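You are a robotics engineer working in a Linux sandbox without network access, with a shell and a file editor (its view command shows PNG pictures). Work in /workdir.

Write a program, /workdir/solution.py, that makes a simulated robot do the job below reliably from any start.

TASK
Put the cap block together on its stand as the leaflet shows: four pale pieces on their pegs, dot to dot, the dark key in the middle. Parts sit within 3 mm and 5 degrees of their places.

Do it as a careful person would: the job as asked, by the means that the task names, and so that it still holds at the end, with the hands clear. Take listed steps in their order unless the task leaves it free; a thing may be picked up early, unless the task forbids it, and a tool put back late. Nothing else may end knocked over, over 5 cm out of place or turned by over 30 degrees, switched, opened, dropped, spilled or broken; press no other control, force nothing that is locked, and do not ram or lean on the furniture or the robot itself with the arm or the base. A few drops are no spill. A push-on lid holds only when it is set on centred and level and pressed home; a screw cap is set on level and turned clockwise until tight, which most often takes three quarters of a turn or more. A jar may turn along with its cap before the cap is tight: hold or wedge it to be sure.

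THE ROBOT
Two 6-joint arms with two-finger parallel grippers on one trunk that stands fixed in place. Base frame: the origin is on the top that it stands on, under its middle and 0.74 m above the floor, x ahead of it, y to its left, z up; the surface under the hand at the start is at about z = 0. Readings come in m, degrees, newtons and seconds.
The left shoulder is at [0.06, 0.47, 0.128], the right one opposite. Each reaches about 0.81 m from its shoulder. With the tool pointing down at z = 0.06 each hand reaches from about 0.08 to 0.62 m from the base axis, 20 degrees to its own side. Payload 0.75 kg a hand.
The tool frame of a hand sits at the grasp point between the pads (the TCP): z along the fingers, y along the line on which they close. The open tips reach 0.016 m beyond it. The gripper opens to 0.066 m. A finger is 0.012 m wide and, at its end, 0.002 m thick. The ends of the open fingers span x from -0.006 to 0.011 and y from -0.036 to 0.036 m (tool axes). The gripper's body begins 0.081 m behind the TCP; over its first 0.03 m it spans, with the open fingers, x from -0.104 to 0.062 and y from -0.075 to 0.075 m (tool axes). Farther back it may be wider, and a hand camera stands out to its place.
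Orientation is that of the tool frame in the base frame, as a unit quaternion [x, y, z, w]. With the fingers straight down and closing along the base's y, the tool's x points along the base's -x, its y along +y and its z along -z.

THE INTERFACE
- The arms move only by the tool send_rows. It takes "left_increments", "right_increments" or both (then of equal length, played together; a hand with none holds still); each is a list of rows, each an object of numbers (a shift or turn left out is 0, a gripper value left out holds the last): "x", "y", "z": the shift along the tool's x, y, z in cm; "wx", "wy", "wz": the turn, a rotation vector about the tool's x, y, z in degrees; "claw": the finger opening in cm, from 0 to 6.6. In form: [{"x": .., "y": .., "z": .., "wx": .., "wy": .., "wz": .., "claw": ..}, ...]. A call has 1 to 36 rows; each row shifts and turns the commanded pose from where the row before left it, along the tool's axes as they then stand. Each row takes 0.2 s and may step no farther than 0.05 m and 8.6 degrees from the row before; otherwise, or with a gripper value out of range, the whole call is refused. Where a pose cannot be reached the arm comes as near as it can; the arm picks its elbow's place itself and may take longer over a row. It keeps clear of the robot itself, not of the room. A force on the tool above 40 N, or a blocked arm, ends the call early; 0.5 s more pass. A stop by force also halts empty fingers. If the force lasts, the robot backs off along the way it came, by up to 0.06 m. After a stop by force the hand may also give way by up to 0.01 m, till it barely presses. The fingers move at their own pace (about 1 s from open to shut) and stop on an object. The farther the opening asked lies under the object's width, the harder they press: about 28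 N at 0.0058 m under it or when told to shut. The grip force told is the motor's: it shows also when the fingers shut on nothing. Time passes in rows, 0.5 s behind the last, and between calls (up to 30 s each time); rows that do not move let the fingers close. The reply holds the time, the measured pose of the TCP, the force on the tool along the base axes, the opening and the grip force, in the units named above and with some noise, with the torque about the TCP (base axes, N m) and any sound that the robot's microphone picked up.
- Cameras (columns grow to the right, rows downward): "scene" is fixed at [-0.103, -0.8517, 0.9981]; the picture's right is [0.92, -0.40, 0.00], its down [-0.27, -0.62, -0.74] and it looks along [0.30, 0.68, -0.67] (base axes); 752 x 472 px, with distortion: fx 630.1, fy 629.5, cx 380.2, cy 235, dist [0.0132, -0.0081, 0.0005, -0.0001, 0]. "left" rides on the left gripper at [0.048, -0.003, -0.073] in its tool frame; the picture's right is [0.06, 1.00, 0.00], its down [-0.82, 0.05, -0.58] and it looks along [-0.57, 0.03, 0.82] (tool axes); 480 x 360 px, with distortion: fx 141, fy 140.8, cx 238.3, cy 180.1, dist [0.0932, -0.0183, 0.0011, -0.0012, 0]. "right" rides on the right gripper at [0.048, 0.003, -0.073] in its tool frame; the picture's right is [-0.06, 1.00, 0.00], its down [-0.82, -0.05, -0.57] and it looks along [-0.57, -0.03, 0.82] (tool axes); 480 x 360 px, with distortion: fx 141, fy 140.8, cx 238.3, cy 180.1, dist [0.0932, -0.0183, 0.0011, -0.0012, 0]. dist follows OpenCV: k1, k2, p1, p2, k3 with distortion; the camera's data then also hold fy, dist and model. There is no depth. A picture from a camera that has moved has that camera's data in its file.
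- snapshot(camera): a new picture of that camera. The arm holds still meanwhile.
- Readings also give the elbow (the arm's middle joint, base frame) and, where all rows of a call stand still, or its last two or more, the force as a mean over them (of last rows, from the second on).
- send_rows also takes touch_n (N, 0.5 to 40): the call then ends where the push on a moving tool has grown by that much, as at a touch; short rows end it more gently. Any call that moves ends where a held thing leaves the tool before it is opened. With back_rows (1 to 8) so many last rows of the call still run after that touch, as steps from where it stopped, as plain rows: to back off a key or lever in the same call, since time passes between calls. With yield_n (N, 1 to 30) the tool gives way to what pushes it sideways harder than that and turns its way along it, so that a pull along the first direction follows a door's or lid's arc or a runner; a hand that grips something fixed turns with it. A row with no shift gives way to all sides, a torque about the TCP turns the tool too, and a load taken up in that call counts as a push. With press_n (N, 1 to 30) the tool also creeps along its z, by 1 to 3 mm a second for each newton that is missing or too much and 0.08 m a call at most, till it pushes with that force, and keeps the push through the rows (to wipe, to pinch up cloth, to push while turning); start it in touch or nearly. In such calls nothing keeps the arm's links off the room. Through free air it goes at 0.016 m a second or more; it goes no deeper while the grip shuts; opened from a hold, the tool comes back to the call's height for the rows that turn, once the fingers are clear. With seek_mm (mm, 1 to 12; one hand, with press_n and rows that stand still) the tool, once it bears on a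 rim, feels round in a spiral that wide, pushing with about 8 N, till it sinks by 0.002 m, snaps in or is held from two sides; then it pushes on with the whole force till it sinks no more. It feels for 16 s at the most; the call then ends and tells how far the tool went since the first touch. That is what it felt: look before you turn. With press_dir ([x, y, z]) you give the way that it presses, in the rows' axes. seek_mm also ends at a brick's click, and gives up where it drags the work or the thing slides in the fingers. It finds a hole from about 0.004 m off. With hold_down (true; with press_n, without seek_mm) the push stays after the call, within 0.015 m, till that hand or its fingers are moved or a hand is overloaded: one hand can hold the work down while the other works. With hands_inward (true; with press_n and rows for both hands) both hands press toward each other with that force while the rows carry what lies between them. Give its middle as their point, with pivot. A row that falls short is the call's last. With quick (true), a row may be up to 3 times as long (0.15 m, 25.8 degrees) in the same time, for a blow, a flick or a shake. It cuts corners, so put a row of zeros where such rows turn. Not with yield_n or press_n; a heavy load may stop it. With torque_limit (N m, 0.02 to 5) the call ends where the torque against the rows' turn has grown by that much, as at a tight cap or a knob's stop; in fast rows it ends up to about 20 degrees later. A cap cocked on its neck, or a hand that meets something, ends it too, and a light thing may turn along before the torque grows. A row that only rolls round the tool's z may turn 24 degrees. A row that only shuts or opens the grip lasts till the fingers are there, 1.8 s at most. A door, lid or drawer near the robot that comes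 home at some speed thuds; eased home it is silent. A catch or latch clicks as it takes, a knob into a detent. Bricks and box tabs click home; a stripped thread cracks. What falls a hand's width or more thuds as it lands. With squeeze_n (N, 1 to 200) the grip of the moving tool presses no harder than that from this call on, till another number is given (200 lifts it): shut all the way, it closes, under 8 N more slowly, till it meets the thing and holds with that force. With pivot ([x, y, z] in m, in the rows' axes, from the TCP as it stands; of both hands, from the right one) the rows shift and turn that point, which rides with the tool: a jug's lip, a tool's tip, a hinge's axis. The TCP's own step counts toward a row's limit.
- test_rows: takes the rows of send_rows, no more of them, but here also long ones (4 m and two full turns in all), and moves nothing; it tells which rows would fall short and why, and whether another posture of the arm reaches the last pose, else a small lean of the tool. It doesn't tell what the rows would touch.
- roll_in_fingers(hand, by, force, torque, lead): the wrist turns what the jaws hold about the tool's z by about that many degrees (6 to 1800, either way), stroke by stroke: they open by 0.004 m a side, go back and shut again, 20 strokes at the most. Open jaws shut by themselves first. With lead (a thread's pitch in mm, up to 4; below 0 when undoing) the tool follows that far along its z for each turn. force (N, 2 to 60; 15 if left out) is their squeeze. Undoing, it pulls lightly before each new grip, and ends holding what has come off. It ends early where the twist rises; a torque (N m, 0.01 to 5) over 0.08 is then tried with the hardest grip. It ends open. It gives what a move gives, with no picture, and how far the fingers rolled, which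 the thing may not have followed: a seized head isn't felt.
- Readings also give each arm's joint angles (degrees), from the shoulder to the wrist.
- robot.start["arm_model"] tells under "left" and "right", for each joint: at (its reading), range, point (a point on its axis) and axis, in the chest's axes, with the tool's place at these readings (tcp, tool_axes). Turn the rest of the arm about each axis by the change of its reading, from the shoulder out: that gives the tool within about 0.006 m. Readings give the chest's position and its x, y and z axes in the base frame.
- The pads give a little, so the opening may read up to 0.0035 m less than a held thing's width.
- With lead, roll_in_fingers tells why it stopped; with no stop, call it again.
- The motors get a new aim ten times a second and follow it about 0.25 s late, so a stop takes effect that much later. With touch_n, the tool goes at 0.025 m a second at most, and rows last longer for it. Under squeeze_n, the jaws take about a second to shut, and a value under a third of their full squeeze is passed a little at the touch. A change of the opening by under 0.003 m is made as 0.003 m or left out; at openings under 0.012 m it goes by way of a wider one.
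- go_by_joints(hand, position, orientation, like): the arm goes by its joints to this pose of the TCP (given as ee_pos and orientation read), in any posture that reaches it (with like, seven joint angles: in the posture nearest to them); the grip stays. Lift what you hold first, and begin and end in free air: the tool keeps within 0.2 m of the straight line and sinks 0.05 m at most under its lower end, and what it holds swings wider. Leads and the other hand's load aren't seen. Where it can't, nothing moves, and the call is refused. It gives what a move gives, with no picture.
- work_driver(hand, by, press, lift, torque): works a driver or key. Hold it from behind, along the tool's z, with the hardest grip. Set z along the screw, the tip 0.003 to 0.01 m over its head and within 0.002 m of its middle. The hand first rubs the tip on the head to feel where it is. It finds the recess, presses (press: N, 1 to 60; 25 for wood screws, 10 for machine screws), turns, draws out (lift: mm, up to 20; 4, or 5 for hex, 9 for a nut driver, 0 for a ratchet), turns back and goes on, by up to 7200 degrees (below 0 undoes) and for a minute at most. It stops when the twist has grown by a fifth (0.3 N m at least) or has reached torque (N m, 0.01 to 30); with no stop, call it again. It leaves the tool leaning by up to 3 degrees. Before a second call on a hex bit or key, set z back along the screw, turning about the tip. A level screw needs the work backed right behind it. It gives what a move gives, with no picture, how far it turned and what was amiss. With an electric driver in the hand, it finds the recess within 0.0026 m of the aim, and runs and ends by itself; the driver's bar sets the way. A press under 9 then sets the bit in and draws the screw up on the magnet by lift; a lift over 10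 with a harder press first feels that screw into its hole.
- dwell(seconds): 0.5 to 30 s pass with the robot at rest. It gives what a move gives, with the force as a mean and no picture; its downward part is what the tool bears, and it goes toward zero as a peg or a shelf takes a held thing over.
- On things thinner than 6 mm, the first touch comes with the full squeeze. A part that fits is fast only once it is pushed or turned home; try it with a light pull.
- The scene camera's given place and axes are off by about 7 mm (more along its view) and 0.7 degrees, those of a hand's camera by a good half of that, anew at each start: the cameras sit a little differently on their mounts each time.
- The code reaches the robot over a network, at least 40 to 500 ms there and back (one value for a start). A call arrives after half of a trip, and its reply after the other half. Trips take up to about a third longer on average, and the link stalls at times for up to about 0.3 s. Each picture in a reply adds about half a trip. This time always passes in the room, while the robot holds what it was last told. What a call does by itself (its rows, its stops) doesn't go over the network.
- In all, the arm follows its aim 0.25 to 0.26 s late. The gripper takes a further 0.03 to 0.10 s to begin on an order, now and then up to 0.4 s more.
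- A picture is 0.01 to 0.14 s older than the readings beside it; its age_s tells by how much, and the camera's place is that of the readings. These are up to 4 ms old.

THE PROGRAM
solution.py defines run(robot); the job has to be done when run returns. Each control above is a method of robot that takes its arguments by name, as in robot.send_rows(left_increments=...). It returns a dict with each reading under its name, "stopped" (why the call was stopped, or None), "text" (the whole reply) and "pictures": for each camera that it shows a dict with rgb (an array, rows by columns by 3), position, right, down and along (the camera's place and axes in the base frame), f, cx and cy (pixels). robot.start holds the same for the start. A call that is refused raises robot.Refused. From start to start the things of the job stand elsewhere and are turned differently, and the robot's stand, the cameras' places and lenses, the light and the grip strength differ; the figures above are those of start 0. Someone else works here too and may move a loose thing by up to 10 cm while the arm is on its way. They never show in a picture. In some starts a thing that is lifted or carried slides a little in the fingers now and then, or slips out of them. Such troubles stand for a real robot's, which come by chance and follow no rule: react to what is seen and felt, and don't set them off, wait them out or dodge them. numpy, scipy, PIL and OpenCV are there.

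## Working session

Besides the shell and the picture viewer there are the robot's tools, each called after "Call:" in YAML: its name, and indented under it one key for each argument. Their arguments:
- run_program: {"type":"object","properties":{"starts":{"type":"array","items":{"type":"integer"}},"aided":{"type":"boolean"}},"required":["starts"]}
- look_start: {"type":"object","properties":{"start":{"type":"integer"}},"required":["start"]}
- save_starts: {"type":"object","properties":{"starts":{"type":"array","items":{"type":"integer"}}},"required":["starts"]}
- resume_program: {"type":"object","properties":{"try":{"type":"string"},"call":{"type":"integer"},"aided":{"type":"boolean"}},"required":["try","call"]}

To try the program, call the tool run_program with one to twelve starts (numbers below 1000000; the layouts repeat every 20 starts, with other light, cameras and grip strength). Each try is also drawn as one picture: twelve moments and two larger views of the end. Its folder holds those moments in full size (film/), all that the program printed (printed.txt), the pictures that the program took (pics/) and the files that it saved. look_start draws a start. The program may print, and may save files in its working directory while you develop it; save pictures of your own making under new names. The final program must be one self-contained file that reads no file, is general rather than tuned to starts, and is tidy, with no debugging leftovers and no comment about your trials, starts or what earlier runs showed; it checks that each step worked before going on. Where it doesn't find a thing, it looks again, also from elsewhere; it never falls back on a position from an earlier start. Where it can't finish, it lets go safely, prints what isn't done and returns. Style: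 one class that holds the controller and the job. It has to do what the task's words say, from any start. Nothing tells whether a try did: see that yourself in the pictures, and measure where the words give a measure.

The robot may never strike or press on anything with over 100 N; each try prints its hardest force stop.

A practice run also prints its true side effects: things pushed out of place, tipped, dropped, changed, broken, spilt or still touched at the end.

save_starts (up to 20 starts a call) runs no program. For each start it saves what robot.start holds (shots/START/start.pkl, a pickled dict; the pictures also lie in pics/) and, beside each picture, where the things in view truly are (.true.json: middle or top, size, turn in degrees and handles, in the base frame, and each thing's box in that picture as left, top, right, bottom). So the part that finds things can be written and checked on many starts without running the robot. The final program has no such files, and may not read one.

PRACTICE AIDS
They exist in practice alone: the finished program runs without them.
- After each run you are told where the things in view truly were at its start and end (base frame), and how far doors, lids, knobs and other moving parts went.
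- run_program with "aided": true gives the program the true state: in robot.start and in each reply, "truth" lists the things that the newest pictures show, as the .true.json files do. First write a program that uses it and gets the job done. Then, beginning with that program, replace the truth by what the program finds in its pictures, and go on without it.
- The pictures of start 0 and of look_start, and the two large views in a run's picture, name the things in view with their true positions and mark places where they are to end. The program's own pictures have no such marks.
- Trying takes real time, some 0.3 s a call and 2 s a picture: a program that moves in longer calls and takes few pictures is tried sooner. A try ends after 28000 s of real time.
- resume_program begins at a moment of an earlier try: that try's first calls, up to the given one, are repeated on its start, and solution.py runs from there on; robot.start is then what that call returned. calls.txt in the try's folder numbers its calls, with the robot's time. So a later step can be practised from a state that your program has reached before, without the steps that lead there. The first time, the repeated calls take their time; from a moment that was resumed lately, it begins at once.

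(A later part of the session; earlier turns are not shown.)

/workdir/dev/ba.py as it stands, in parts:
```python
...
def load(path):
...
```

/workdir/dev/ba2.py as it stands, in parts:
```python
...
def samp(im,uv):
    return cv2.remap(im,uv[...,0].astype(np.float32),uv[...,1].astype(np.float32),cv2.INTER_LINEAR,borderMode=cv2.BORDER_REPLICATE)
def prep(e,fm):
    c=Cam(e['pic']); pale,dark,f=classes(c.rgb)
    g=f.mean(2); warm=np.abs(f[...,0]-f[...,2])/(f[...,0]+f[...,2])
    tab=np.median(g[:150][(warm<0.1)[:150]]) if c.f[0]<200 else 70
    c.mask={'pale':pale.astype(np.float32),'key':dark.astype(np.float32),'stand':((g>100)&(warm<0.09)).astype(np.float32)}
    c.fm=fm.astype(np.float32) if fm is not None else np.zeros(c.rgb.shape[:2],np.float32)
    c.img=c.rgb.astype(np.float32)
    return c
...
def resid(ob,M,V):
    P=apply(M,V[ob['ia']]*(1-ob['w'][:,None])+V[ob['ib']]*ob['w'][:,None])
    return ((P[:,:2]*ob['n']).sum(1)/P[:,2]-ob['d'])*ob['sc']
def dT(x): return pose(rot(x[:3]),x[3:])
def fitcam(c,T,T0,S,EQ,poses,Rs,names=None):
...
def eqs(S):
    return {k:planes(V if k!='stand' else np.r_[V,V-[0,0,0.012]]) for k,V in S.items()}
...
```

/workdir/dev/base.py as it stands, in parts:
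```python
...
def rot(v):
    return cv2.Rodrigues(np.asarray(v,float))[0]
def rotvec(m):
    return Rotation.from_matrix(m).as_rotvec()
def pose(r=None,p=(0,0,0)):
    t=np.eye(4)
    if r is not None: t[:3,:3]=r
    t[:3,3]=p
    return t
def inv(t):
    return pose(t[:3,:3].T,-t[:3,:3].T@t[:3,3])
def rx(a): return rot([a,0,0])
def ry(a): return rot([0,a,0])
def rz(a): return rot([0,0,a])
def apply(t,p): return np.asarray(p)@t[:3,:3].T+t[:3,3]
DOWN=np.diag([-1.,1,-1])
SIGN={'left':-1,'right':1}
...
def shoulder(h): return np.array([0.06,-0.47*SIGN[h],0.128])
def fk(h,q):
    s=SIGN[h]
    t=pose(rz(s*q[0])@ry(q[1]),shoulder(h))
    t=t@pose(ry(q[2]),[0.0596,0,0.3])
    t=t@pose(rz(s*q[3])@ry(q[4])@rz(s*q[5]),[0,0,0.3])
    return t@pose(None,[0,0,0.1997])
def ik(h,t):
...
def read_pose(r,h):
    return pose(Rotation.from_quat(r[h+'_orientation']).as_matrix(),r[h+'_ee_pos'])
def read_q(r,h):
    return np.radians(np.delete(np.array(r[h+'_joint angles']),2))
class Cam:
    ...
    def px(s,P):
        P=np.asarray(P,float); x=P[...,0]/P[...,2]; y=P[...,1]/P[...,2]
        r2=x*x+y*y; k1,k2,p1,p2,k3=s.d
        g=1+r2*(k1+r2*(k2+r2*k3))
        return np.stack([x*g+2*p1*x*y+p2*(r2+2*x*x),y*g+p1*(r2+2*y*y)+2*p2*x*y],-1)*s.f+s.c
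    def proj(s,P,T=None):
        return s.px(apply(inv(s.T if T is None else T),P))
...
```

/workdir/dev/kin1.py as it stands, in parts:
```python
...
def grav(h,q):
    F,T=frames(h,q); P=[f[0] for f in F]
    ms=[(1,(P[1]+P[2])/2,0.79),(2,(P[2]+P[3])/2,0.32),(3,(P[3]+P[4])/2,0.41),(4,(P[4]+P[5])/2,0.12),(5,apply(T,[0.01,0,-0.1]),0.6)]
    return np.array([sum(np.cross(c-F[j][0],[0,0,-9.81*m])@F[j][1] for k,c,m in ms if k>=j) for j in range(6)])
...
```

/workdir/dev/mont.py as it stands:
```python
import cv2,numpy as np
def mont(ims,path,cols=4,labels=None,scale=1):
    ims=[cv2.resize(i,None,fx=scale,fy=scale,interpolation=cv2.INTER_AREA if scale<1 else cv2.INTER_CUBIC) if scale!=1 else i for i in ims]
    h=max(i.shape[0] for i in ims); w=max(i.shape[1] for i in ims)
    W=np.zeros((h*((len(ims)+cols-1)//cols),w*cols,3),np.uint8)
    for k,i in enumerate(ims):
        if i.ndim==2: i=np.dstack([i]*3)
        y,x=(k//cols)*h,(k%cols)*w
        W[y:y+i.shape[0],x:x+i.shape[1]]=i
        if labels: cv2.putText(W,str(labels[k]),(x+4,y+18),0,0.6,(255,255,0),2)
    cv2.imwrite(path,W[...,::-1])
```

```bash
cd /workdir/dev; cat > kin2.py <<'E'
from kin1 import *
def fk2(h,q,l):
    s=SIGN[h]
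    t=pose(rz(s*q[0])@ry(q[1]),shoulder(h))
    t=t@pose(ry(q[2]),[0.0596,0,0.3+l[0]])
    t=t@pose(rz(s*q[3])@ry(q[4])@rz(s*q[5]),[0,0,0.3+l[1]])
    return t@pose(None,[0,0,0.1997])
for path,poses,Ts in init:
    L,objs=load(path)
    for h in SIGN:
        D=[(ik(h,read_pose(e['r'],h)),inv(read_pose(e['r'],h))@Cam(e['pic']).T,T,ik(h,e['cmd'])) for e,T in zip(L,Ts) if e.get('h')==h]
        C=D[0][1]; G=[grav(h,d[0]) for d in D]
        for mode in ['b','bt','l','bl','btlg','s','sb']:
            def f(x):
                out=[]
                for (q,C,T,qc),g in zip(D,G):
                    qq=q+x[:6]+(x[12:18]*g if 'g' in mode else 0)+(x[26:32]*q if 's' in mode else 0)
                    B=pose(None,shoulder(h))@pose(rot(np.r_[x[21:23],0]*('t' in mode)),x[18:21]*('b' in mode))@pose(None,-shoulder(h))
                    E=inv(T)@B@fk2(h,qq,x[24:26]*('l' in mode))@C@dT(x[6:12]); out+=list(rotvec(E[:3,:3])/0.003)+list(E[:3,3]/0.001)
                return np.r_[out,x[:6]/0.1,x[6:9]/0.007,x[9:12]/0.004,x[12:]/0.03]
            r=least_squares(f,np.zeros(32),loss='soft_l1'); x=r.x; e=r.fun[:-32].reshape(-1,6)
            print(path[-15:],h,mode,'cost',round(r.cost),'rot',np.degrees(np.median(abs(e[:,:3]),0)*0.003).round(2),'pos',np.median(abs(e[:,3:]),0).round(2))
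            if mode in('b','btlg'): print('   off',np.degrees(x[:6]).round(2),'cam',np.degrees(x[6:9]).round(2),(x[9:12]*1e3).round(1),'comp',np.degrees(x[12:18]).round(2),'base',(x[18:21]*1e3).round(1),np.degrees(x[21:23]).round(2),'l',(x[24:26]*1e3).round(1))
E
time python3 kin2.py
cat > st.py <<'E'
from ba2 import *
import json
p,S=pickle.load(open('shape.pkl','rb'))
for s in range(20):
    D=pickle.load(open(f'../shots/{s}/start.pkl','rb')); c=prep(dict(pic=D['pictures']['scene']),None)
    X,Y=np.meshgrid(np.arange(0,0.55,0.002),np.arange(-0.3,0.3,0.002)); uv=c.proj(np.dstack([X,Y,X*0+0.049]))
    g=samp(c.img,uv); gg=g.mean(2); m=((gg>95)&(gg<190)&(np.ptp(g,axis=2)<35)).astype(np.float32)
    x,y=np.meshgrid(np.arange(-60,61)*0.002,np.arange(-60,61)*0.002); r=np.hypot(x/0.1066,y/0.0897); K=(r<1)*1.0-((r>1)&(r<1.12))*2.0
    sc=cv2.filter2D(m,-1,K.astype(np.float32),borderType=cv2.BORDER_CONSTANT); i=np.argmax(sc)
    lf=[t for t in json.load(open(f'../shots/{s}/pics/000_scene.true.json'))['things'] if 'leaf' in t['name']][0]
    print(s,round(X.flat[i],3),round(Y.flat[i],3),round(sc.max()/(r<1).sum(),2),'leaflet',lf['centre'])
E
python3 st.py
```

```text
_start8/log.pkl left b cost 38 rot [0.12 0.09 0.05] pos [0.34 0.44 0.43]
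   off [-0.82 -0.22 -0.15  4.09 -3.28  0.69] cam [-0.39 -0.05 -0.06] [ 2.3  0.8 -4.7] comp [-0. -0.  0.  0. -0. -0.] base [-11.5   6.6  -0.6] [0. 0.] l [0. 0.]
_start8/log.pkl left bt cost 20 rot [0.05 0.07 0.06] pos [0.24 0.29 0.3 ]
_start8/log.pkl left l cost 116 rot [0.07 0.1  0.14] pos [1.92 0.77 0.89]
_start8/log.pkl left bl cost 38 rot [0.13 0.09 0.05] pos [0.35 0.39 0.43]
_start8/log.pkl left btlg cost 19 rot [0.06 0.06 0.05] pos [0.22 0.27 0.3 ]
   off [-0.95 -0.37 -0.02  3.72 -3.27  0.55] cam [-0.45  0.01 -0.02] [ 1.9  0.7 -5.1] comp [-0.    0.01 -0.01  0.19 -0.01 -0.82] base [-12.6   4.6  -0.6] [-0.33  0.38] l [-0.5 -0.3]
_start8/log.pkl left s cost 185 rot [0.13 0.19 0.19] pos [2.52 1.15 0.59]
_start8/log.pkl left sb cost 37 rot [0.11 0.07 0.05] pos [0.31 0.41 0.44]
_start8/log.pkl right b cost 40 rot [0.1  0.1  0.07] pos [0.58 0.48 0.35]
   off [ 0.92  0.11  0.33 -3.62 -0.5  -3.88] cam [-0.5   0.2   0.07] [ 5.9 -0.4  1.3] comp [-0. -0.  0. -0. -0. -0.] base [-0.8  4.2  0.1] [0. 0.] l [0. 0.]
_start8/log.pkl right bt cost 32 rot [0.09 0.08 0.05] pos [0.37 0.35 0.26]
_start8/log.pkl right l cost 62 rot [0.16 0.1  0.11] pos [0.69 0.79 0.84]
_start8/log.pkl right bl cost 40 rot [0.1  0.1  0.06] pos [0.52 0.45 0.32]
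_start8/log.pkl right btlg cost 32 rot [0.08 0.07 0.03] pos [0.39 0.26 0.24]
   off [ 0.94 -0.19  0.8  -3.43 -0.44 -3.86] cam [-0.52  0.27  0.1 ] [ 5.9 -0.2  1.2] comp [ 0.   -0.01 -0.13 -0.09 -0.03  0.26] base [-0.3  3.5  0. ] [-0.38  0.01] l [-0.2  0.5]
_start8/log.pkl right s cost 59 rot [0.16 0.1  0.15] pos [0.57 0.58 0.7 ]
_start8/log.pkl right sb cost 39 rot [0.1  0.08 0.07] pos [0.55 0.47 0.31]
_start1/log.pkl left b cost 27 rot [0.08 0.07 0.08] pos [0.39 0.34 0.33]
   off [-0.67 -0.36  0.35  2.21 -1.12  1.31] cam [-0.   -0.02  0.  ] [-3.1  4.7  4.8] comp [-0.  0.  0.  0. -0.  0.] base [-2.2  2.2 -0.2] [0. 0.] l [0. 0.]
_start1/log.pkl left bt cost 24 rot [0.08 0.07 0.08] pos [0.36 0.3  0.3 ]
_start1/log.pkl left l cost 40 rot [0.1  0.1  0.08] pos [0.78 0.58 0.57]
_start1/log.pkl left bl cost 26 rot [0.08 0.07 0.08] pos [0.32 0.35 0.33]
_start1/log.pkl left btlg cost 22 rot [0.1  0.08 0.07] pos [0.26 0.39 0.25]
   off [-0.68 -0.29  0.83  2.11 -1.15  1.29] cam [0.04 0.02 0.02] [-3.   4.3  5.3] comp [-0.    0.02 -0.13  0.14  0.14  0.36] base [-2.8  2.1  0.1] [-0.24 -0.06] l [0.4 0.4]
_start1/log.pkl left s cost 42 rot [0.1  0.09 0.08] pos [0.64 0.84 0.45]
_start1/log.pkl left sb cost 24 rot [0.08 0.05 0.08] pos [0.33 0.51 0.25]
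_start1/log.pkl right b cost 24 rot [0.11 0.08 0.05] pos [0.44 0.22 0.37]
   off [ 0.56  0.08 -0.16 -1.74 -0.99  1.13] cam [-0.24 -0.09 -0.06] [0.8 1.6 0.8] comp [ 0.  0.  0.  0. -0.  0.] base [-3.4  1.6 -1.4] [0. 0.] l [0. 0.]
_start1/log.pkl right bt cost 24 rot [0.1  0.09 0.06] pos [0.47 0.22 0.39]
_start1/log.pkl right l cost 42 rot [0.14 0.07 0.06] pos [0.6  0.52 0.55]
_start1/log.pkl right bl cost 24 rot [0.11 0.08 0.05] pos [0.41 0.24 0.33]
_start1/log.pkl right btlg cost 21 rot [0.07 0.06 0.05] pos [0.39 0.19 0.35]
   off [ 0.59 -0.38  0.09 -1.72 -0.95  1.14] cam [-0.26 -0.1  -0.06] [0.7 1.9 0.5] comp [-0.    0.03 -0.05 -0.26 -0.36 -0.01] base [-3.6  1.2 -2.1] [-0.18  0.16] l [0.1 0.7]
_start1/log.pkl right s cost 39 rot [0.13 0.08 0.07] pos [0.61 0.48 0.45]
_start1/log.pkl right sb cost 21 rot [0.08 0.07 0.03] pos [0.36 0.22 0.32]
0 0.332 0.02 0.39 leaflet [0.65, -0.102, 0.133]
1 0.324 0.032 0.26 leaflet [0.692, 0.081, 0.133]
2 0.182 0.056 0.9 leaflet [0.524, 0.09, 0.133]
3 0.35 0.004 0.58 leaflet [0.672, 0.122, 0.133]
4 0.262 0.008 0.8 leaflet [0.515, -0.077, 0.133]
5 0.28 -0.064 0.86 leaflet [0.626, -0.205, 0.133]
6 0.186 -0.03 0.94 leaflet [0.522, 0.058, 0.133]
7 0.232 0.006 0.93 leaflet [0.579, -0.008, 0.133]
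8 0.278 -0.092 0.72 leaflet [0.633, -0.068, 0.133]
9 0.332 -0.004 0.65 leaflet [0.685, 0.011, 0.133]
10 0.278 0.01 0.93 leaflet [0.627, -0.035, 0.133]
11 0.322 -0.046 0.83 leaflet [0.627, 0.071, 0.133]
12 0.234 0.012 0.95 leaflet [0.559, -0.111, 0.133]
13 0.318 0.074 0.53 leaflet [0.63, -0.014, 0.133]
14 0.322 0.03 0.72 leaflet [0.668, 0.113, 0.133]
15 0.342 -0.068 0.59 leaflet [0.671, -0.084, 0.133]
16 0.248 -0.078 0.91 leaflet [0.575, -0.108, 0.133]
17 0.3 -0.088 0.87 leaflet [0.612, 0.025, 0.133]
18 0.214 -0.026 0.52 leaflet [0.569, -0.021, 0.133]
19 0.23 0.026 0.92 leaflet [0.565, 0.01, 0.133]
real	1m0.564s
user	0m52.126s
sys	0m0.321s
```

```bash
cd /workdir; cat > dev/explore2.py <<'E'
import pickle
CAL={'left':(np.radians([-0.67,-0.36,0.35,2.21,-1.12,1.31]),np.array([-2.2,2.2,-0.2])/1e3),'right':(np.radians([0.56,0.08,-0.16,-1.74,-0.99,1.13]),np.array([-3.4,1.6,-1.4])/1e3)}
def q7(q): return [float(x) for x in np.insert(np.degrees(q),2,0)]
def run(robot):
    log=[]; cmd={}; last={}
    def toread(h,T): return ik(h,pose(None,-CAL[h][1])@T)-CAL[h][0]
    def true(h,r): return pose(None,CAL[h][1])@fk(h,ik(h,read_pose(r,h))+CAL[h][0])
    def rec(tag,h,r):
        last['r']=r; log.append(dict(tag=tag,h=h,r=r,cmd=cmd[h].copy()))
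        print(tag,h,r['stopped'],true(h,r)[:3,3],r[h+'_grip_width'],r[h+'_grasp_force'],r[h+'_wrist_force'],np.degrees(ik(h,cmd[h])-read_q(r,h)).round(2))
    def go(h,T):
        q=toread(h,T); cmd[h]=T=fk(h,q)
        rec('go',h,robot.go_by_joints(hand=h,position=[float(x) for x in T[:3,3]],orientation=[float(x) for x in Rotation.from_matrix(T[:3,:3]).as_quat()],like=q7(q)))
    def rows(h,T,n,**kw):
        D=inv(cmd[h])@T; r=rotvec(D[:3,:3]); out=[]
        for i in range(n):
            p=rot(r*i/n).T@D[:3,3]/n*100; w=np.degrees(r/n)
            out.append(dict(zip(['x','y','z','wx','wy','wz'],map(float,np.r_[p,w]))))
        cmd[h]=T; rec('rows',h,robot.send_rows(**{h+'_increments':out},**kw))
    def line(h,T,n): rows(h,fk(h,toread(h,T)),n)
    def claw(h,c,**kw): rec('claw',h,robot.send_rows(**{h+'_increments':[dict(claw=c)]+[{}]*2},**kw))
    def snap(h,tag): log.append(dict(tag=tag,h=h,r=last['r'],pic=robot.snapshot(camera=h)['pictures'][h]))
    def look(h,c,d,direction,up=(0,0,1)):
        z=np.array(direction,float); z/=np.linalg.norm(z); x=np.array(up,float); x=x-z*(x@z); x/=np.linalg.norm(x)
        R=np.c_[x,np.cross(z,x),z]; T=pose(R,np.array(c)-R@np.array([0.03,0,d-0.073]))
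        go(h,T); rec('dwell',h,robot.dwell(seconds=0.5)); snap(h,'look')
    go('right',pose(DOWN,[0.3,-0.47,0.3]))
    # finger shape
    for yaw in (0,-np.pi/2):
        go('left',pose(rz(yaw)@DOWN,[0.3,0.1,0.2]))
        look('right',[0.3,0.1,0.25],0.2,[0.0,1,0.1],up=(0,0,-1) if 0 else (0,0,1))
    go('right',pose(DOWN,[0.3,-0.4,0.3]))
    R=rz(np.radians(39))@DOWN; c=np.array([0.398,0.182,0])
    go('left',pose(R,c+[0,0,0.14])); snap('left','pre')
    line('left',pose(R,c+[0,0,0.055]),10); snap('left','at')
    claw('left',0); snap('left','grip')
    line('left',pose(R,c+[0,0,0.2]),12); snap('left','up')
    go('left',pose(DOWN,[0.28,0.1,0.22])); snap('left','over')
    Rh=rx(np.radians(-70))@DOWN
    go('left',pose(Rh,[0.28,0.08,0.25])); snap('left','tilt')
    b=np.array([0.28,0.08,0.25])+Rh[:,2]*0.055
    for d,di in((0.13,[0,1,0.1]),(0.115,[0.25,1,0.35]),(0.115,[0.3,1,-0.1])): look('right',b,d,di)
    go('right',pose(DOWN,[0.3,-0.4,0.3]))
    go('left',pose(R,c+[0,0,0.16]))
    # fine motion test
    rng=np.random.default_rng(0)
    for ax in (2,0,1):
        for s in (1,1,1,1,-1,-1,-1,-1,-1,-1,1,1):
            d=np.zeros(3); d[ax]=0.002*s
            rows('left',pose(None,d)@cmd['left'],1)
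    line('left',pose(R,c+[0,0,0.058]),10); claw('left',6.6); line('left',pose(R,c+[0,0,0.16]),10)
    pickle.dump(dict(log=log),open('log.pkl','wb'))
E
cat dev/base.py dev/explore2.py > solution.py
```

```text
(no output)
```

Call:
run_program:
  starts: [1]
  aided: true

```text
start 1: the program ran to its end; ended at 79 s after 72 calls; force stops 0; side effects: none; picture: runs/005_start1/film.png
truly, at the start (base frame, m): brow piece middle [0.398, 0.182, 0.044], turned -51.0 degrees; nape piece middle [0.293, -0.318, 0.043], turned -18.0 degrees; side piece middle [0.426, -0.201, 0.043], turned 163.0 degrees; side piece middle [0.286, 0.403, 0.043], turned -150.0 degrees; block key middle [0.539, -0.002, 0.044], turned 10.0 degrees; cap block leaflet middle [0.692, 0.081, 0.133], turned -91.0 degrees
truly, at the end (base frame, m): brow piece middle [0.395, 0.183, 0.044], turned -50.0 degrees; nape piece middle [0.293, -0.318, 0.043], turned -18.0 degrees; side piece middle [0.426, -0.201, 0.043], turned 163.0 degrees; side piece middle [0.286, 0.403, 0.043], turned -150.0 degrees; block key middle [0.539, -0.002, 0.044], turned 10.0 degrees; cap block leaflet middle [0.692, 0.081, 0.133], turned -91.0 degrees
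0.0486 24.6 [-4.6, 3.5, -2.5] [-0.13 -0.44 -0.76 -0.22  0.11  0.07]
rows left None [0.4029 0.1823 0.1525] 0.0486 25.1 [0.8, -0.1, -1.0] [ 0.04 -0.76 -0.29 -0.22 -0.04  0.24]
rows left None [0.4019 0.183  0.1508] 0.0486 25.1 [3.1, -2.6, -1.1] [ 0.2  -1.06 -0.12 -0.22 -0.2   0.41]
rows left None [0.4003 0.1835 0.1486] 0.0486 24.8 [3.4, -3.0, 0.0] [ 0.27 -1.37 -0.06 -0.21 -0.25  0.38]
rows left None [0.3987 0.1835 0.1467] 0.0486 24.6 [4.2, -2.6, -1.6] [ 0.24 -1.68  0.   -0.21 -0.3   0.46]
rows left None [0.3969 0.1833 0.1446] 0.0486 25.1 [4.5, -4.0, -1.0] [ 0.3  -1.98 -0.04 -0.21 -0.34  0.43]
rows left None [0.3953 0.1835 0.1442] 0.0486 24.6 [5.6, -4.7, -0.2] [ 0.27 -2.08  0.01 -0.2  -0.29  0.4 ]
rows left None [0.3948 0.1831 0.1444] 0.0486 24.4 [1.9, -1.0, -2.7] [ 0.1  -1.68 -0.44 -0.21 -0.14  0.23]
rows left None [0.3949 0.183  0.1446] 0.0486 24.8 [-0.9, 0.4, -2.9] [-0.06 -1.38 -0.9  -0.21  0.    0.06]
rows left None [0.3953 0.1832 0.1447] 0.0486 24.3 [3.1, -2.5, -1.9] [-0.26 -1.64 -0.5  -0.21 -0.14 -0.03]
rows left None [0.396  0.1845 0.1448] 0.0486 24.8 [3.7, -4.9, -0.8] [-0.25 -1.9  -0.1  -0.22 -0.28 -0.02]
rows left None [0.3965 0.1873 0.1445] 0.0486 24.7 [4.8, -4.7, -0.6] [-0.15 -1.96 -0.11 -0.22 -0.21  0.09]
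rows left None [0.3969 0.1889 0.144 ] 0.0486 25.0 [5.0, -4.3, -0.9] [-0.14 -2.02 -0.03 -0.23 -0.25  0.1 ]
rows left None [0.3969 0.1889 0.1442] 0.0486 24.8 [1.3, -1.8, -2.6] [ 0.05 -1.76 -0.41 -0.22 -0.11  0.29]
rows left None [0.3969 0.1889 0.1444] 0.0486 25.0 [-1.0, 0.2, -2.4] [ 0.25 -1.5  -0.8  -0.22  0.02  0.38]
rows left None [0.3972 0.1876 0.1455] 0.0486 24.7 [-1.3, 1.3, -3.6] [ 0.34 -1.24 -1.   -0.21  0.16  0.47]
rows left None [0.3965 0.1852 0.1465] 0.0486 25.1 [-1.8, 1.3, -3.0] [ 0.24 -0.98 -1.1  -0.21  0.3   0.46]
rows left None [0.3967 0.1831 0.1497] 0.0486 24.4 [-3.9, 2.3, -3.1] [ 0.23 -0.71 -1.   -0.21  0.24  0.34]
rows left None [0.3969 0.1814 0.1516] 0.0486 24.5 [-4.6, 3.4, -1.8] [ 0.32 -0.44 -1.   -0.2   0.29  0.43]
rows left None [0.3964 0.181  0.1517] 0.0486 24.9 [-1.1, 0.9, -2.1] [ 0.03 -0.71 -0.6  -0.21  0.04  0.14]
rows left None [0.3965 0.1811 0.1517] 0.0486 24.6 [0.9, -0.3, -1.5] [-0.16 -0.98 -0.2  -0.21 -0.1   0.06]
rows left None [0.3961 0.1832 0.0542] 0.0486 25.2 [0.2, -0.9, 0.7] [-0.06 -0.49  0.04  0.09 -0.42 -0.24]
claw left None [0.3961 0.1829 0.0528] 0.0656 0.1 [1.4, -1.2, 1.1] [-0.06 -0.49 -0.26  0.09 -0.02 -0.24]
rows left None [0.3959 0.1829 0.1423] 0.0656 0.1 [0.7, 0.0, -2.6] [-0.16 -1.58 -1.1  -0.01  0.5   0.06]
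```

```bash
cd /workdir/dev; head -38 ../runs/005_start1/printed.txt; python3 -c "
from mont import *; import pickle
L=[e for e in pickle.load(open('../runs/005_start1/log.pkl','rb'))['log'] if 'pic' in e]
mont([e['pic']['rgb'] for e in L],'../v/a.png',4,[e['tag'] for e in L])"
```

```text
go right None [ 0.3022 -0.4699  0.2969] 0.066 0.0 [2.7, -0.6, 2.7] [-0.14 -0.96  0.14  0.14 -0.31 -0.21]
go left None [0.2973 0.1033 0.1937] 0.066 0.1 [-1.8, 3.3, -1.2] [ 0.12 -0.17 -0.91 -0.41 -0.38  0.44]
go right None [ 0.3004 -0.0237  0.2051] 0.066 0.0 [-0.1, -0.2, 1.1] [ 0.18 -0.16 -0.05  0.47  0.01  0.21]
dwell right None [ 0.3005 -0.0237  0.2047] 0.066 0.0 [1.1, 0.4, 0.9] [ 0.18 -0.26 -0.05  0.37  0.11  0.21]
go left None [0.3004 0.1013 0.1936] 0.066 0.1 [0.1, -0.1, 0.9] [ 0.12 -0.57 -0.41  0.09 -0.08 -0.16]
go right None [ 0.3002 -0.0241  0.2038] 0.066 0.1 [-0.3, -1.0, 1.3] [ 0.18 -0.26 -0.05  0.37  0.11  0.21]
dwell right None [ 0.3002 -0.0241  0.2036] 0.066 0.1 [0.2, -0.7, 1.2] [ 0.18 -0.26 -0.15  0.37  0.11  0.21]
go right None [ 0.3008 -0.3989  0.2917] 0.066 0.0 [-0.4, 0.6, -3.0] [-0.16 -0.93 -0.83 -0.16  0.13 -0.13]
go left None [0.3969 0.1819 0.1377] 0.066 0.0 [0.5, -0.2, 1.5] [-0.06 -0.38  0.17 -0.01 -0.46  0.16]
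rows left None [0.3963 0.1829 0.0526] 0.066 0.1 [0.3, -0.9, 1.7] [-0.06 -0.46  0.18 -0.01 -0.7   0.16]
claw left None [0.3961 0.1831 0.0501] 0.0486 24.5 [-1.8, 0.9, 2.2] [-0.06 -0.46 -0.32 -0.01  0.    0.16]
rows left None [0.3976 0.1815 0.1806] 0.0486 24.4 [1.7, -0.1, -3.1] [-0.06 -1.91 -0.9  -0.01  0.34  0.16]
go left None [0.2796 0.0981 0.2015] 0.0486 24.5 [0.5, -1.8, -2.7] [-0.17 -2.1  -0.52 -0.01  0.06  0.05]
go left None [0.2797 0.0785 0.2368] 0.0486 25.0 [4.2, -2.9, -2.0] [-0.2  -1.35 -0.33  0.52 -0.13  0.03]
go right None [ 0.2804 -0.0256  0.1934] 0.066 0.1 [1.1, 1.0, 1.6] [ 0.2  -0.31  0.04  0.28 -0.2   0.27]
dwell right None [ 0.2804 -0.0256  0.1931] 0.066 0.1 [0.1, 0.6, 2.0] [ 0.2  -0.31 -0.06  0.18 -0.2   0.27]
go right None [ 0.2735 -0.0006  0.1861] 0.066 0.1 [0.6, 2.1, 1.6] [ 0.1  -0.17  0.04  0.1   0.5   0.03]
dwell right None [ 0.274  -0.0009  0.1859] 0.066 0.0 [0.8, 0.9, 2.6] [ 0.1  -0.17 -0.06 -0.1   0.5   0.13]
go right None [ 0.2698 -0.0132  0.1929] 0.066 0.1 [2.7, 4.0, -2.8] [ 0.23 -1.6  -0.01 -0.1  -0.49  0.16]
dwell right None [ 0.2694 -0.0135  0.1928] 0.066 0.0 [2.5, 3.5, -2.0] [ 0.23 -1.6  -0.01  0.1  -0.39  0.06]
go right None [ 0.3005 -0.3983  0.2917] 0.066 0.1 [0.2, 1.4, -2.5] [-0.06 -0.93 -0.83 -0.26  0.03  0.17]
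go left None [0.395  0.1825 0.1521] 0.0486 24.9 [-3.1, 3.2, -3.5] [-0.16 -0.48 -0.9  -0.21  0.2   0.36]
rows left None [0.3947 0.1825 0.1538] 0.0486 24.7 [-3.7, 2.8, -2.8] [-0.16 -0.52 -0.81 -0.21  0.16  0.34]
rows left None [0.3949 0.1824 0.1553] 0.0486 25.0 [-4.2, 2.4, -2.3] [-0.16 -0.57 -0.83 -0.21  0.22  0.33]
rows left None [0.3951 0.1822 0.1573] 0.0486 25.0 [-3.1, 2.7, -2.7] [-0.16 -0.61 -0.75 -0.21  0.09  0.31]
rows left None [0.3952 0.1821 0.1589] 0.0486 25.0 [-3.7, 2.8, -3.1] [-0.16 -0.65 -0.78 -0.21  0.15  0.3 ]
rows left None [0.3956 0.1825 0.1589] 0.0486 24.5 [-0.7, 0.0, -0.4] [-0.06 -0.61 -0.35 -0.21 -0.21  0.31]
rows left None [0.3966 0.1819 0.1588] 0.0486 24.9 [0.5, -0.6, -0.7] [-0.06 -0.57 -0.13 -0.21 -0.28  0.33]
rows left None [0.3962 0.1821 0.1578] 0.0486 24.8 [0.6, -0.6, 1.4] [-0.06 -0.52 -0.01 -0.21 -0.44  0.34]
rows left None [0.3968 0.1816 0.1565] 0.0486 24.3 [0.6, -0.1, 0.2] [-0.06 -0.58  0.1  -0.21 -0.4   0.36]
rows left None [0.3964 0.1822 0.1534] 0.0486 24.7 [0.7, -0.2, 0.6] [-0.06 -0.53 -0.18 -0.21 -0.26  0.37]
rows left None [0.3966 0.1819 0.1526] 0.0486 25.0 [1.1, -0.1, 0.1] [-0.06 -0.48  0.02 -0.21 -0.32  0.38]
rows left None [0.3967 0.1819 0.1517] 0.0486 25.0 [-2.7, 2.4, -1.1] [-0.06 -0.53 -0.38 -0.21  0.14  0.37]
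rows left None [0.3959 0.1824 0.1517] 0.0486 25.0 [-3.4, 1.8, -2.7] [-0.06 -0.58 -0.7  -0.21  0.2   0.36]
rows left None [0.396  0.1824 0.1518] 0.0486 24.8 [-3.3, 3.2, -1.5] [-0.23 -0.37 -1.06 -0.21  0.25  0.18]
rows left None [0.3985 0.1824 0.1522] 0.0486 24.3 [-4.2, 3.2, -2.4] [-0.2  -0.36 -0.92 -0.22  0.2   0.01]
rows left None [0.4007 0.1826 0.1522] 0.0486 24.5 [-4.6, 2.2, -3.9] [-0.16 -0.46 -0.89 -0.22  0.16  0.04]
rows left None [0.4027 0.1823 0.1524] 0.0486 24.6 [-4.6, 3.5, -2.5] [-0.13 -0.44 -0.76 -0.22  0.11  0.07]
```

View /workdir/v/a.png

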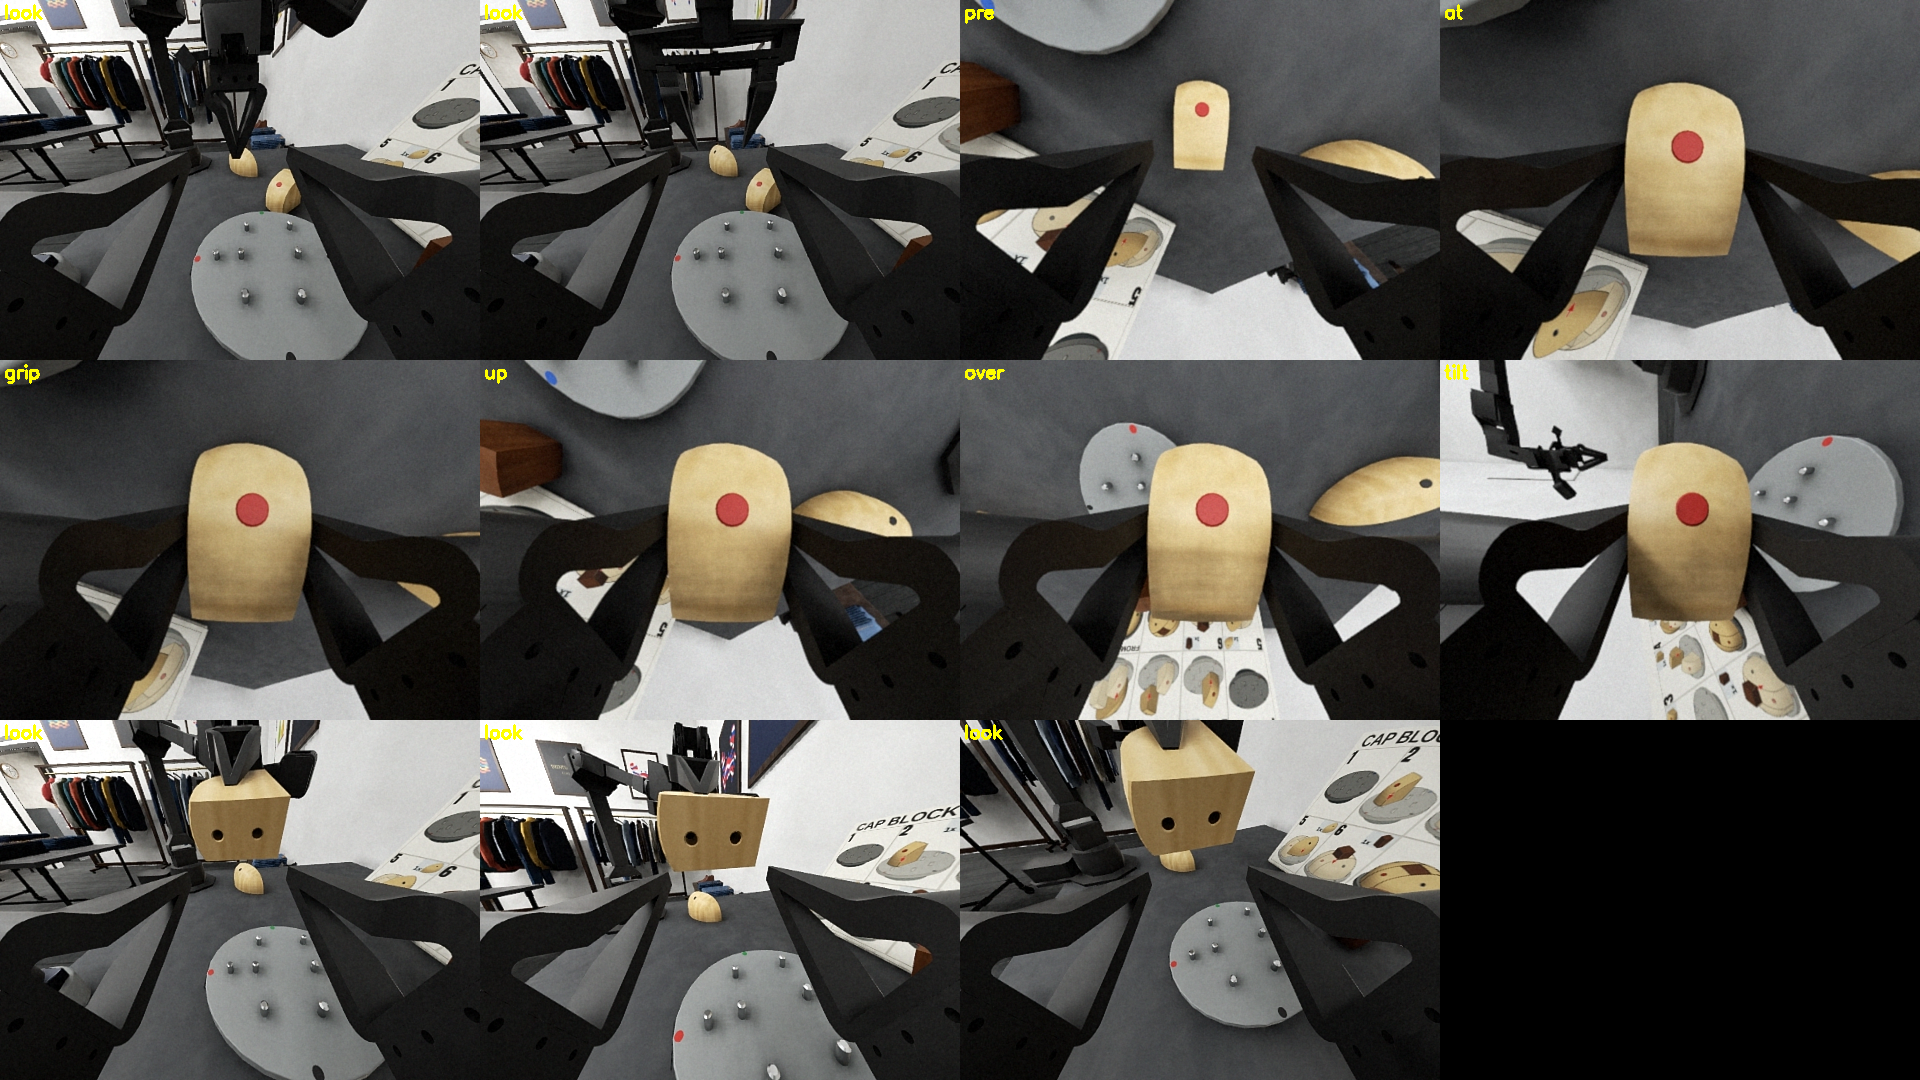

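```bash
cd /workdir/dev; cat > holes.py <<'E'
from ba2 import *
from explore2 import CAL
p,S=pickle.load(open('shape.pkl','rb')); EQ=eqs(S)
L=[e for e in pickle.load(open('../runs/005_start1/log.pkl','rb'))['log'] if 'pic' in e]
def true(h,r): return pose(None,CAL[h][1])@fk(h,ik(h,read_pose(r,h))+CAL[h][0])
MT={'right':dT(np.r_[np.radians([-0.24,-0.09,-0.06]),0.0008,0.0016,0.0008])}
def camT(e): 
    c=Cam(e['pic']); return true('right',e['r'])@inv(read_pose(e['r'],'right'))@c.T@MT['right']
ims=[]
for e in L[8:]:
    c=prep(e,None); T0=camT(e)
    W=true('left',e['r'])@inv(pose(DOWN,[-0.0565-0.002,0,0.05]))
    T,obs=fitcam(c,T0,T0,S,EQ,{'brow':W},[10,6,4,3,3,3]); print((inv(T0)@T)[:3,3],np.median(abs(resid(obs[0],inv(T)@W,S['brow']))))
    X,Y=np.meshgrid(-0.1+np.arange(630)/7000,0.03-np.arange(420)/7000)
    im=cv2.remap(c.rgb,*[a.astype(np.float32) for a in c.px(apply(inv(T)@W,np.dstack([X,Y,0*X]))).transpose(2,0,1)],cv2.INTER_CUBIC)
    for x in(-0.0736,-0.0396): cv2.circle(im,(int((x+0.1)*7000),210),28,(0,255,0),1)
    ims.append(im)
for e in L[:2]:
    c=Cam(e['pic']); T=camT(e); W=true('left',e['r'])
    A,Z=np.meshgrid((np.arange(630)-315)/2500,(np.arange(420)-370)/2500)
    P=np.dstack([A,0*A-0.04,Z]) if e is L[0] else np.dstack([0*A,A,Z])
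    im=cv2.remap((255*(c.rgb/255.)**0.5).astype(np.uint8),*[a.astype(np.float32) for a in c.px(apply(inv(T)@W,P)).transpose(2,0,1)],cv2.INTER_CUBIC)
    for k in range(-12,13,2):
        im[::4,315+k*25]=(0,255,0) if k else (255,0,0)
    for k in range(-14,2,2): im[370+k*25,::4]=(0,255,0) if k else (255,0,0)
    ims.append(im)
mont(ims,'../v/a.png',3)
E
python3 holes.py
```

```text
Traceback (most recent call last):
  File "/workdir/dev/holes.py", line 2, in <module>
    from explore2 import CAL
  File "/workdir/dev/explore2.py", line 2, in <module>
    CAL={'left':(np.radians([-0.67,-0.36,0.35,2.21,-1.12,1.31]),np.array([-2.2,2.2,-0.2])/1e3),'right':(np.radians([0.56,0.08,-0.16,-1.74,-0.99,1.13]),np.array([-3.4,1.6,-1.4])/1e3)}
                 ^^
NameError: name 'np' is not defined
```

View /workdir/v/a.png

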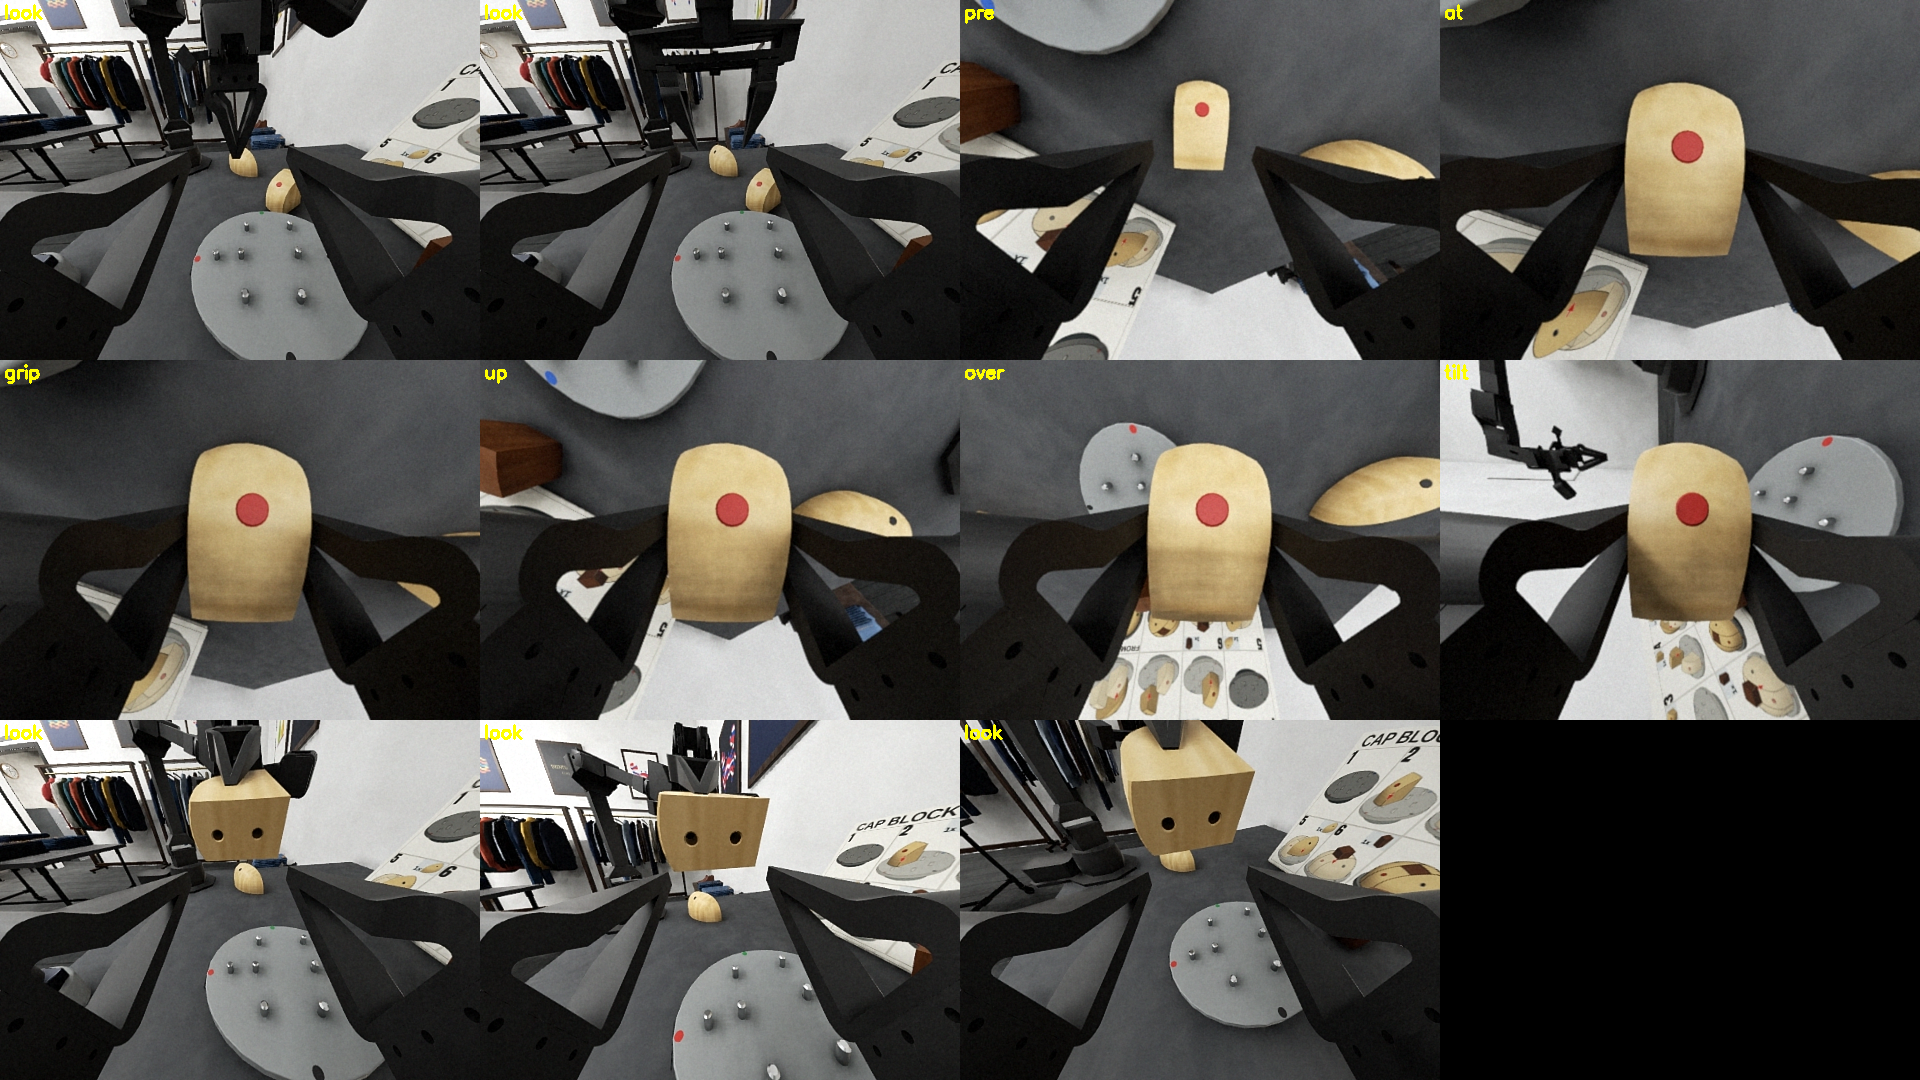

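```bash
cd /workdir/dev; sed -i "s/^from explore2 import CAL/exec(open('explore2.py').read().split('def q7')[0])/" holes.py; python3 holes.py && cp ../v/a.png ../v/b.png
```

```text
[0.0005 0.0019 0.0018] 0.17664669010642625
[0.0002 0.002  0.0016] 0.1698347077685221
[0.     0.001  0.0016] 0.09306372234162937
```

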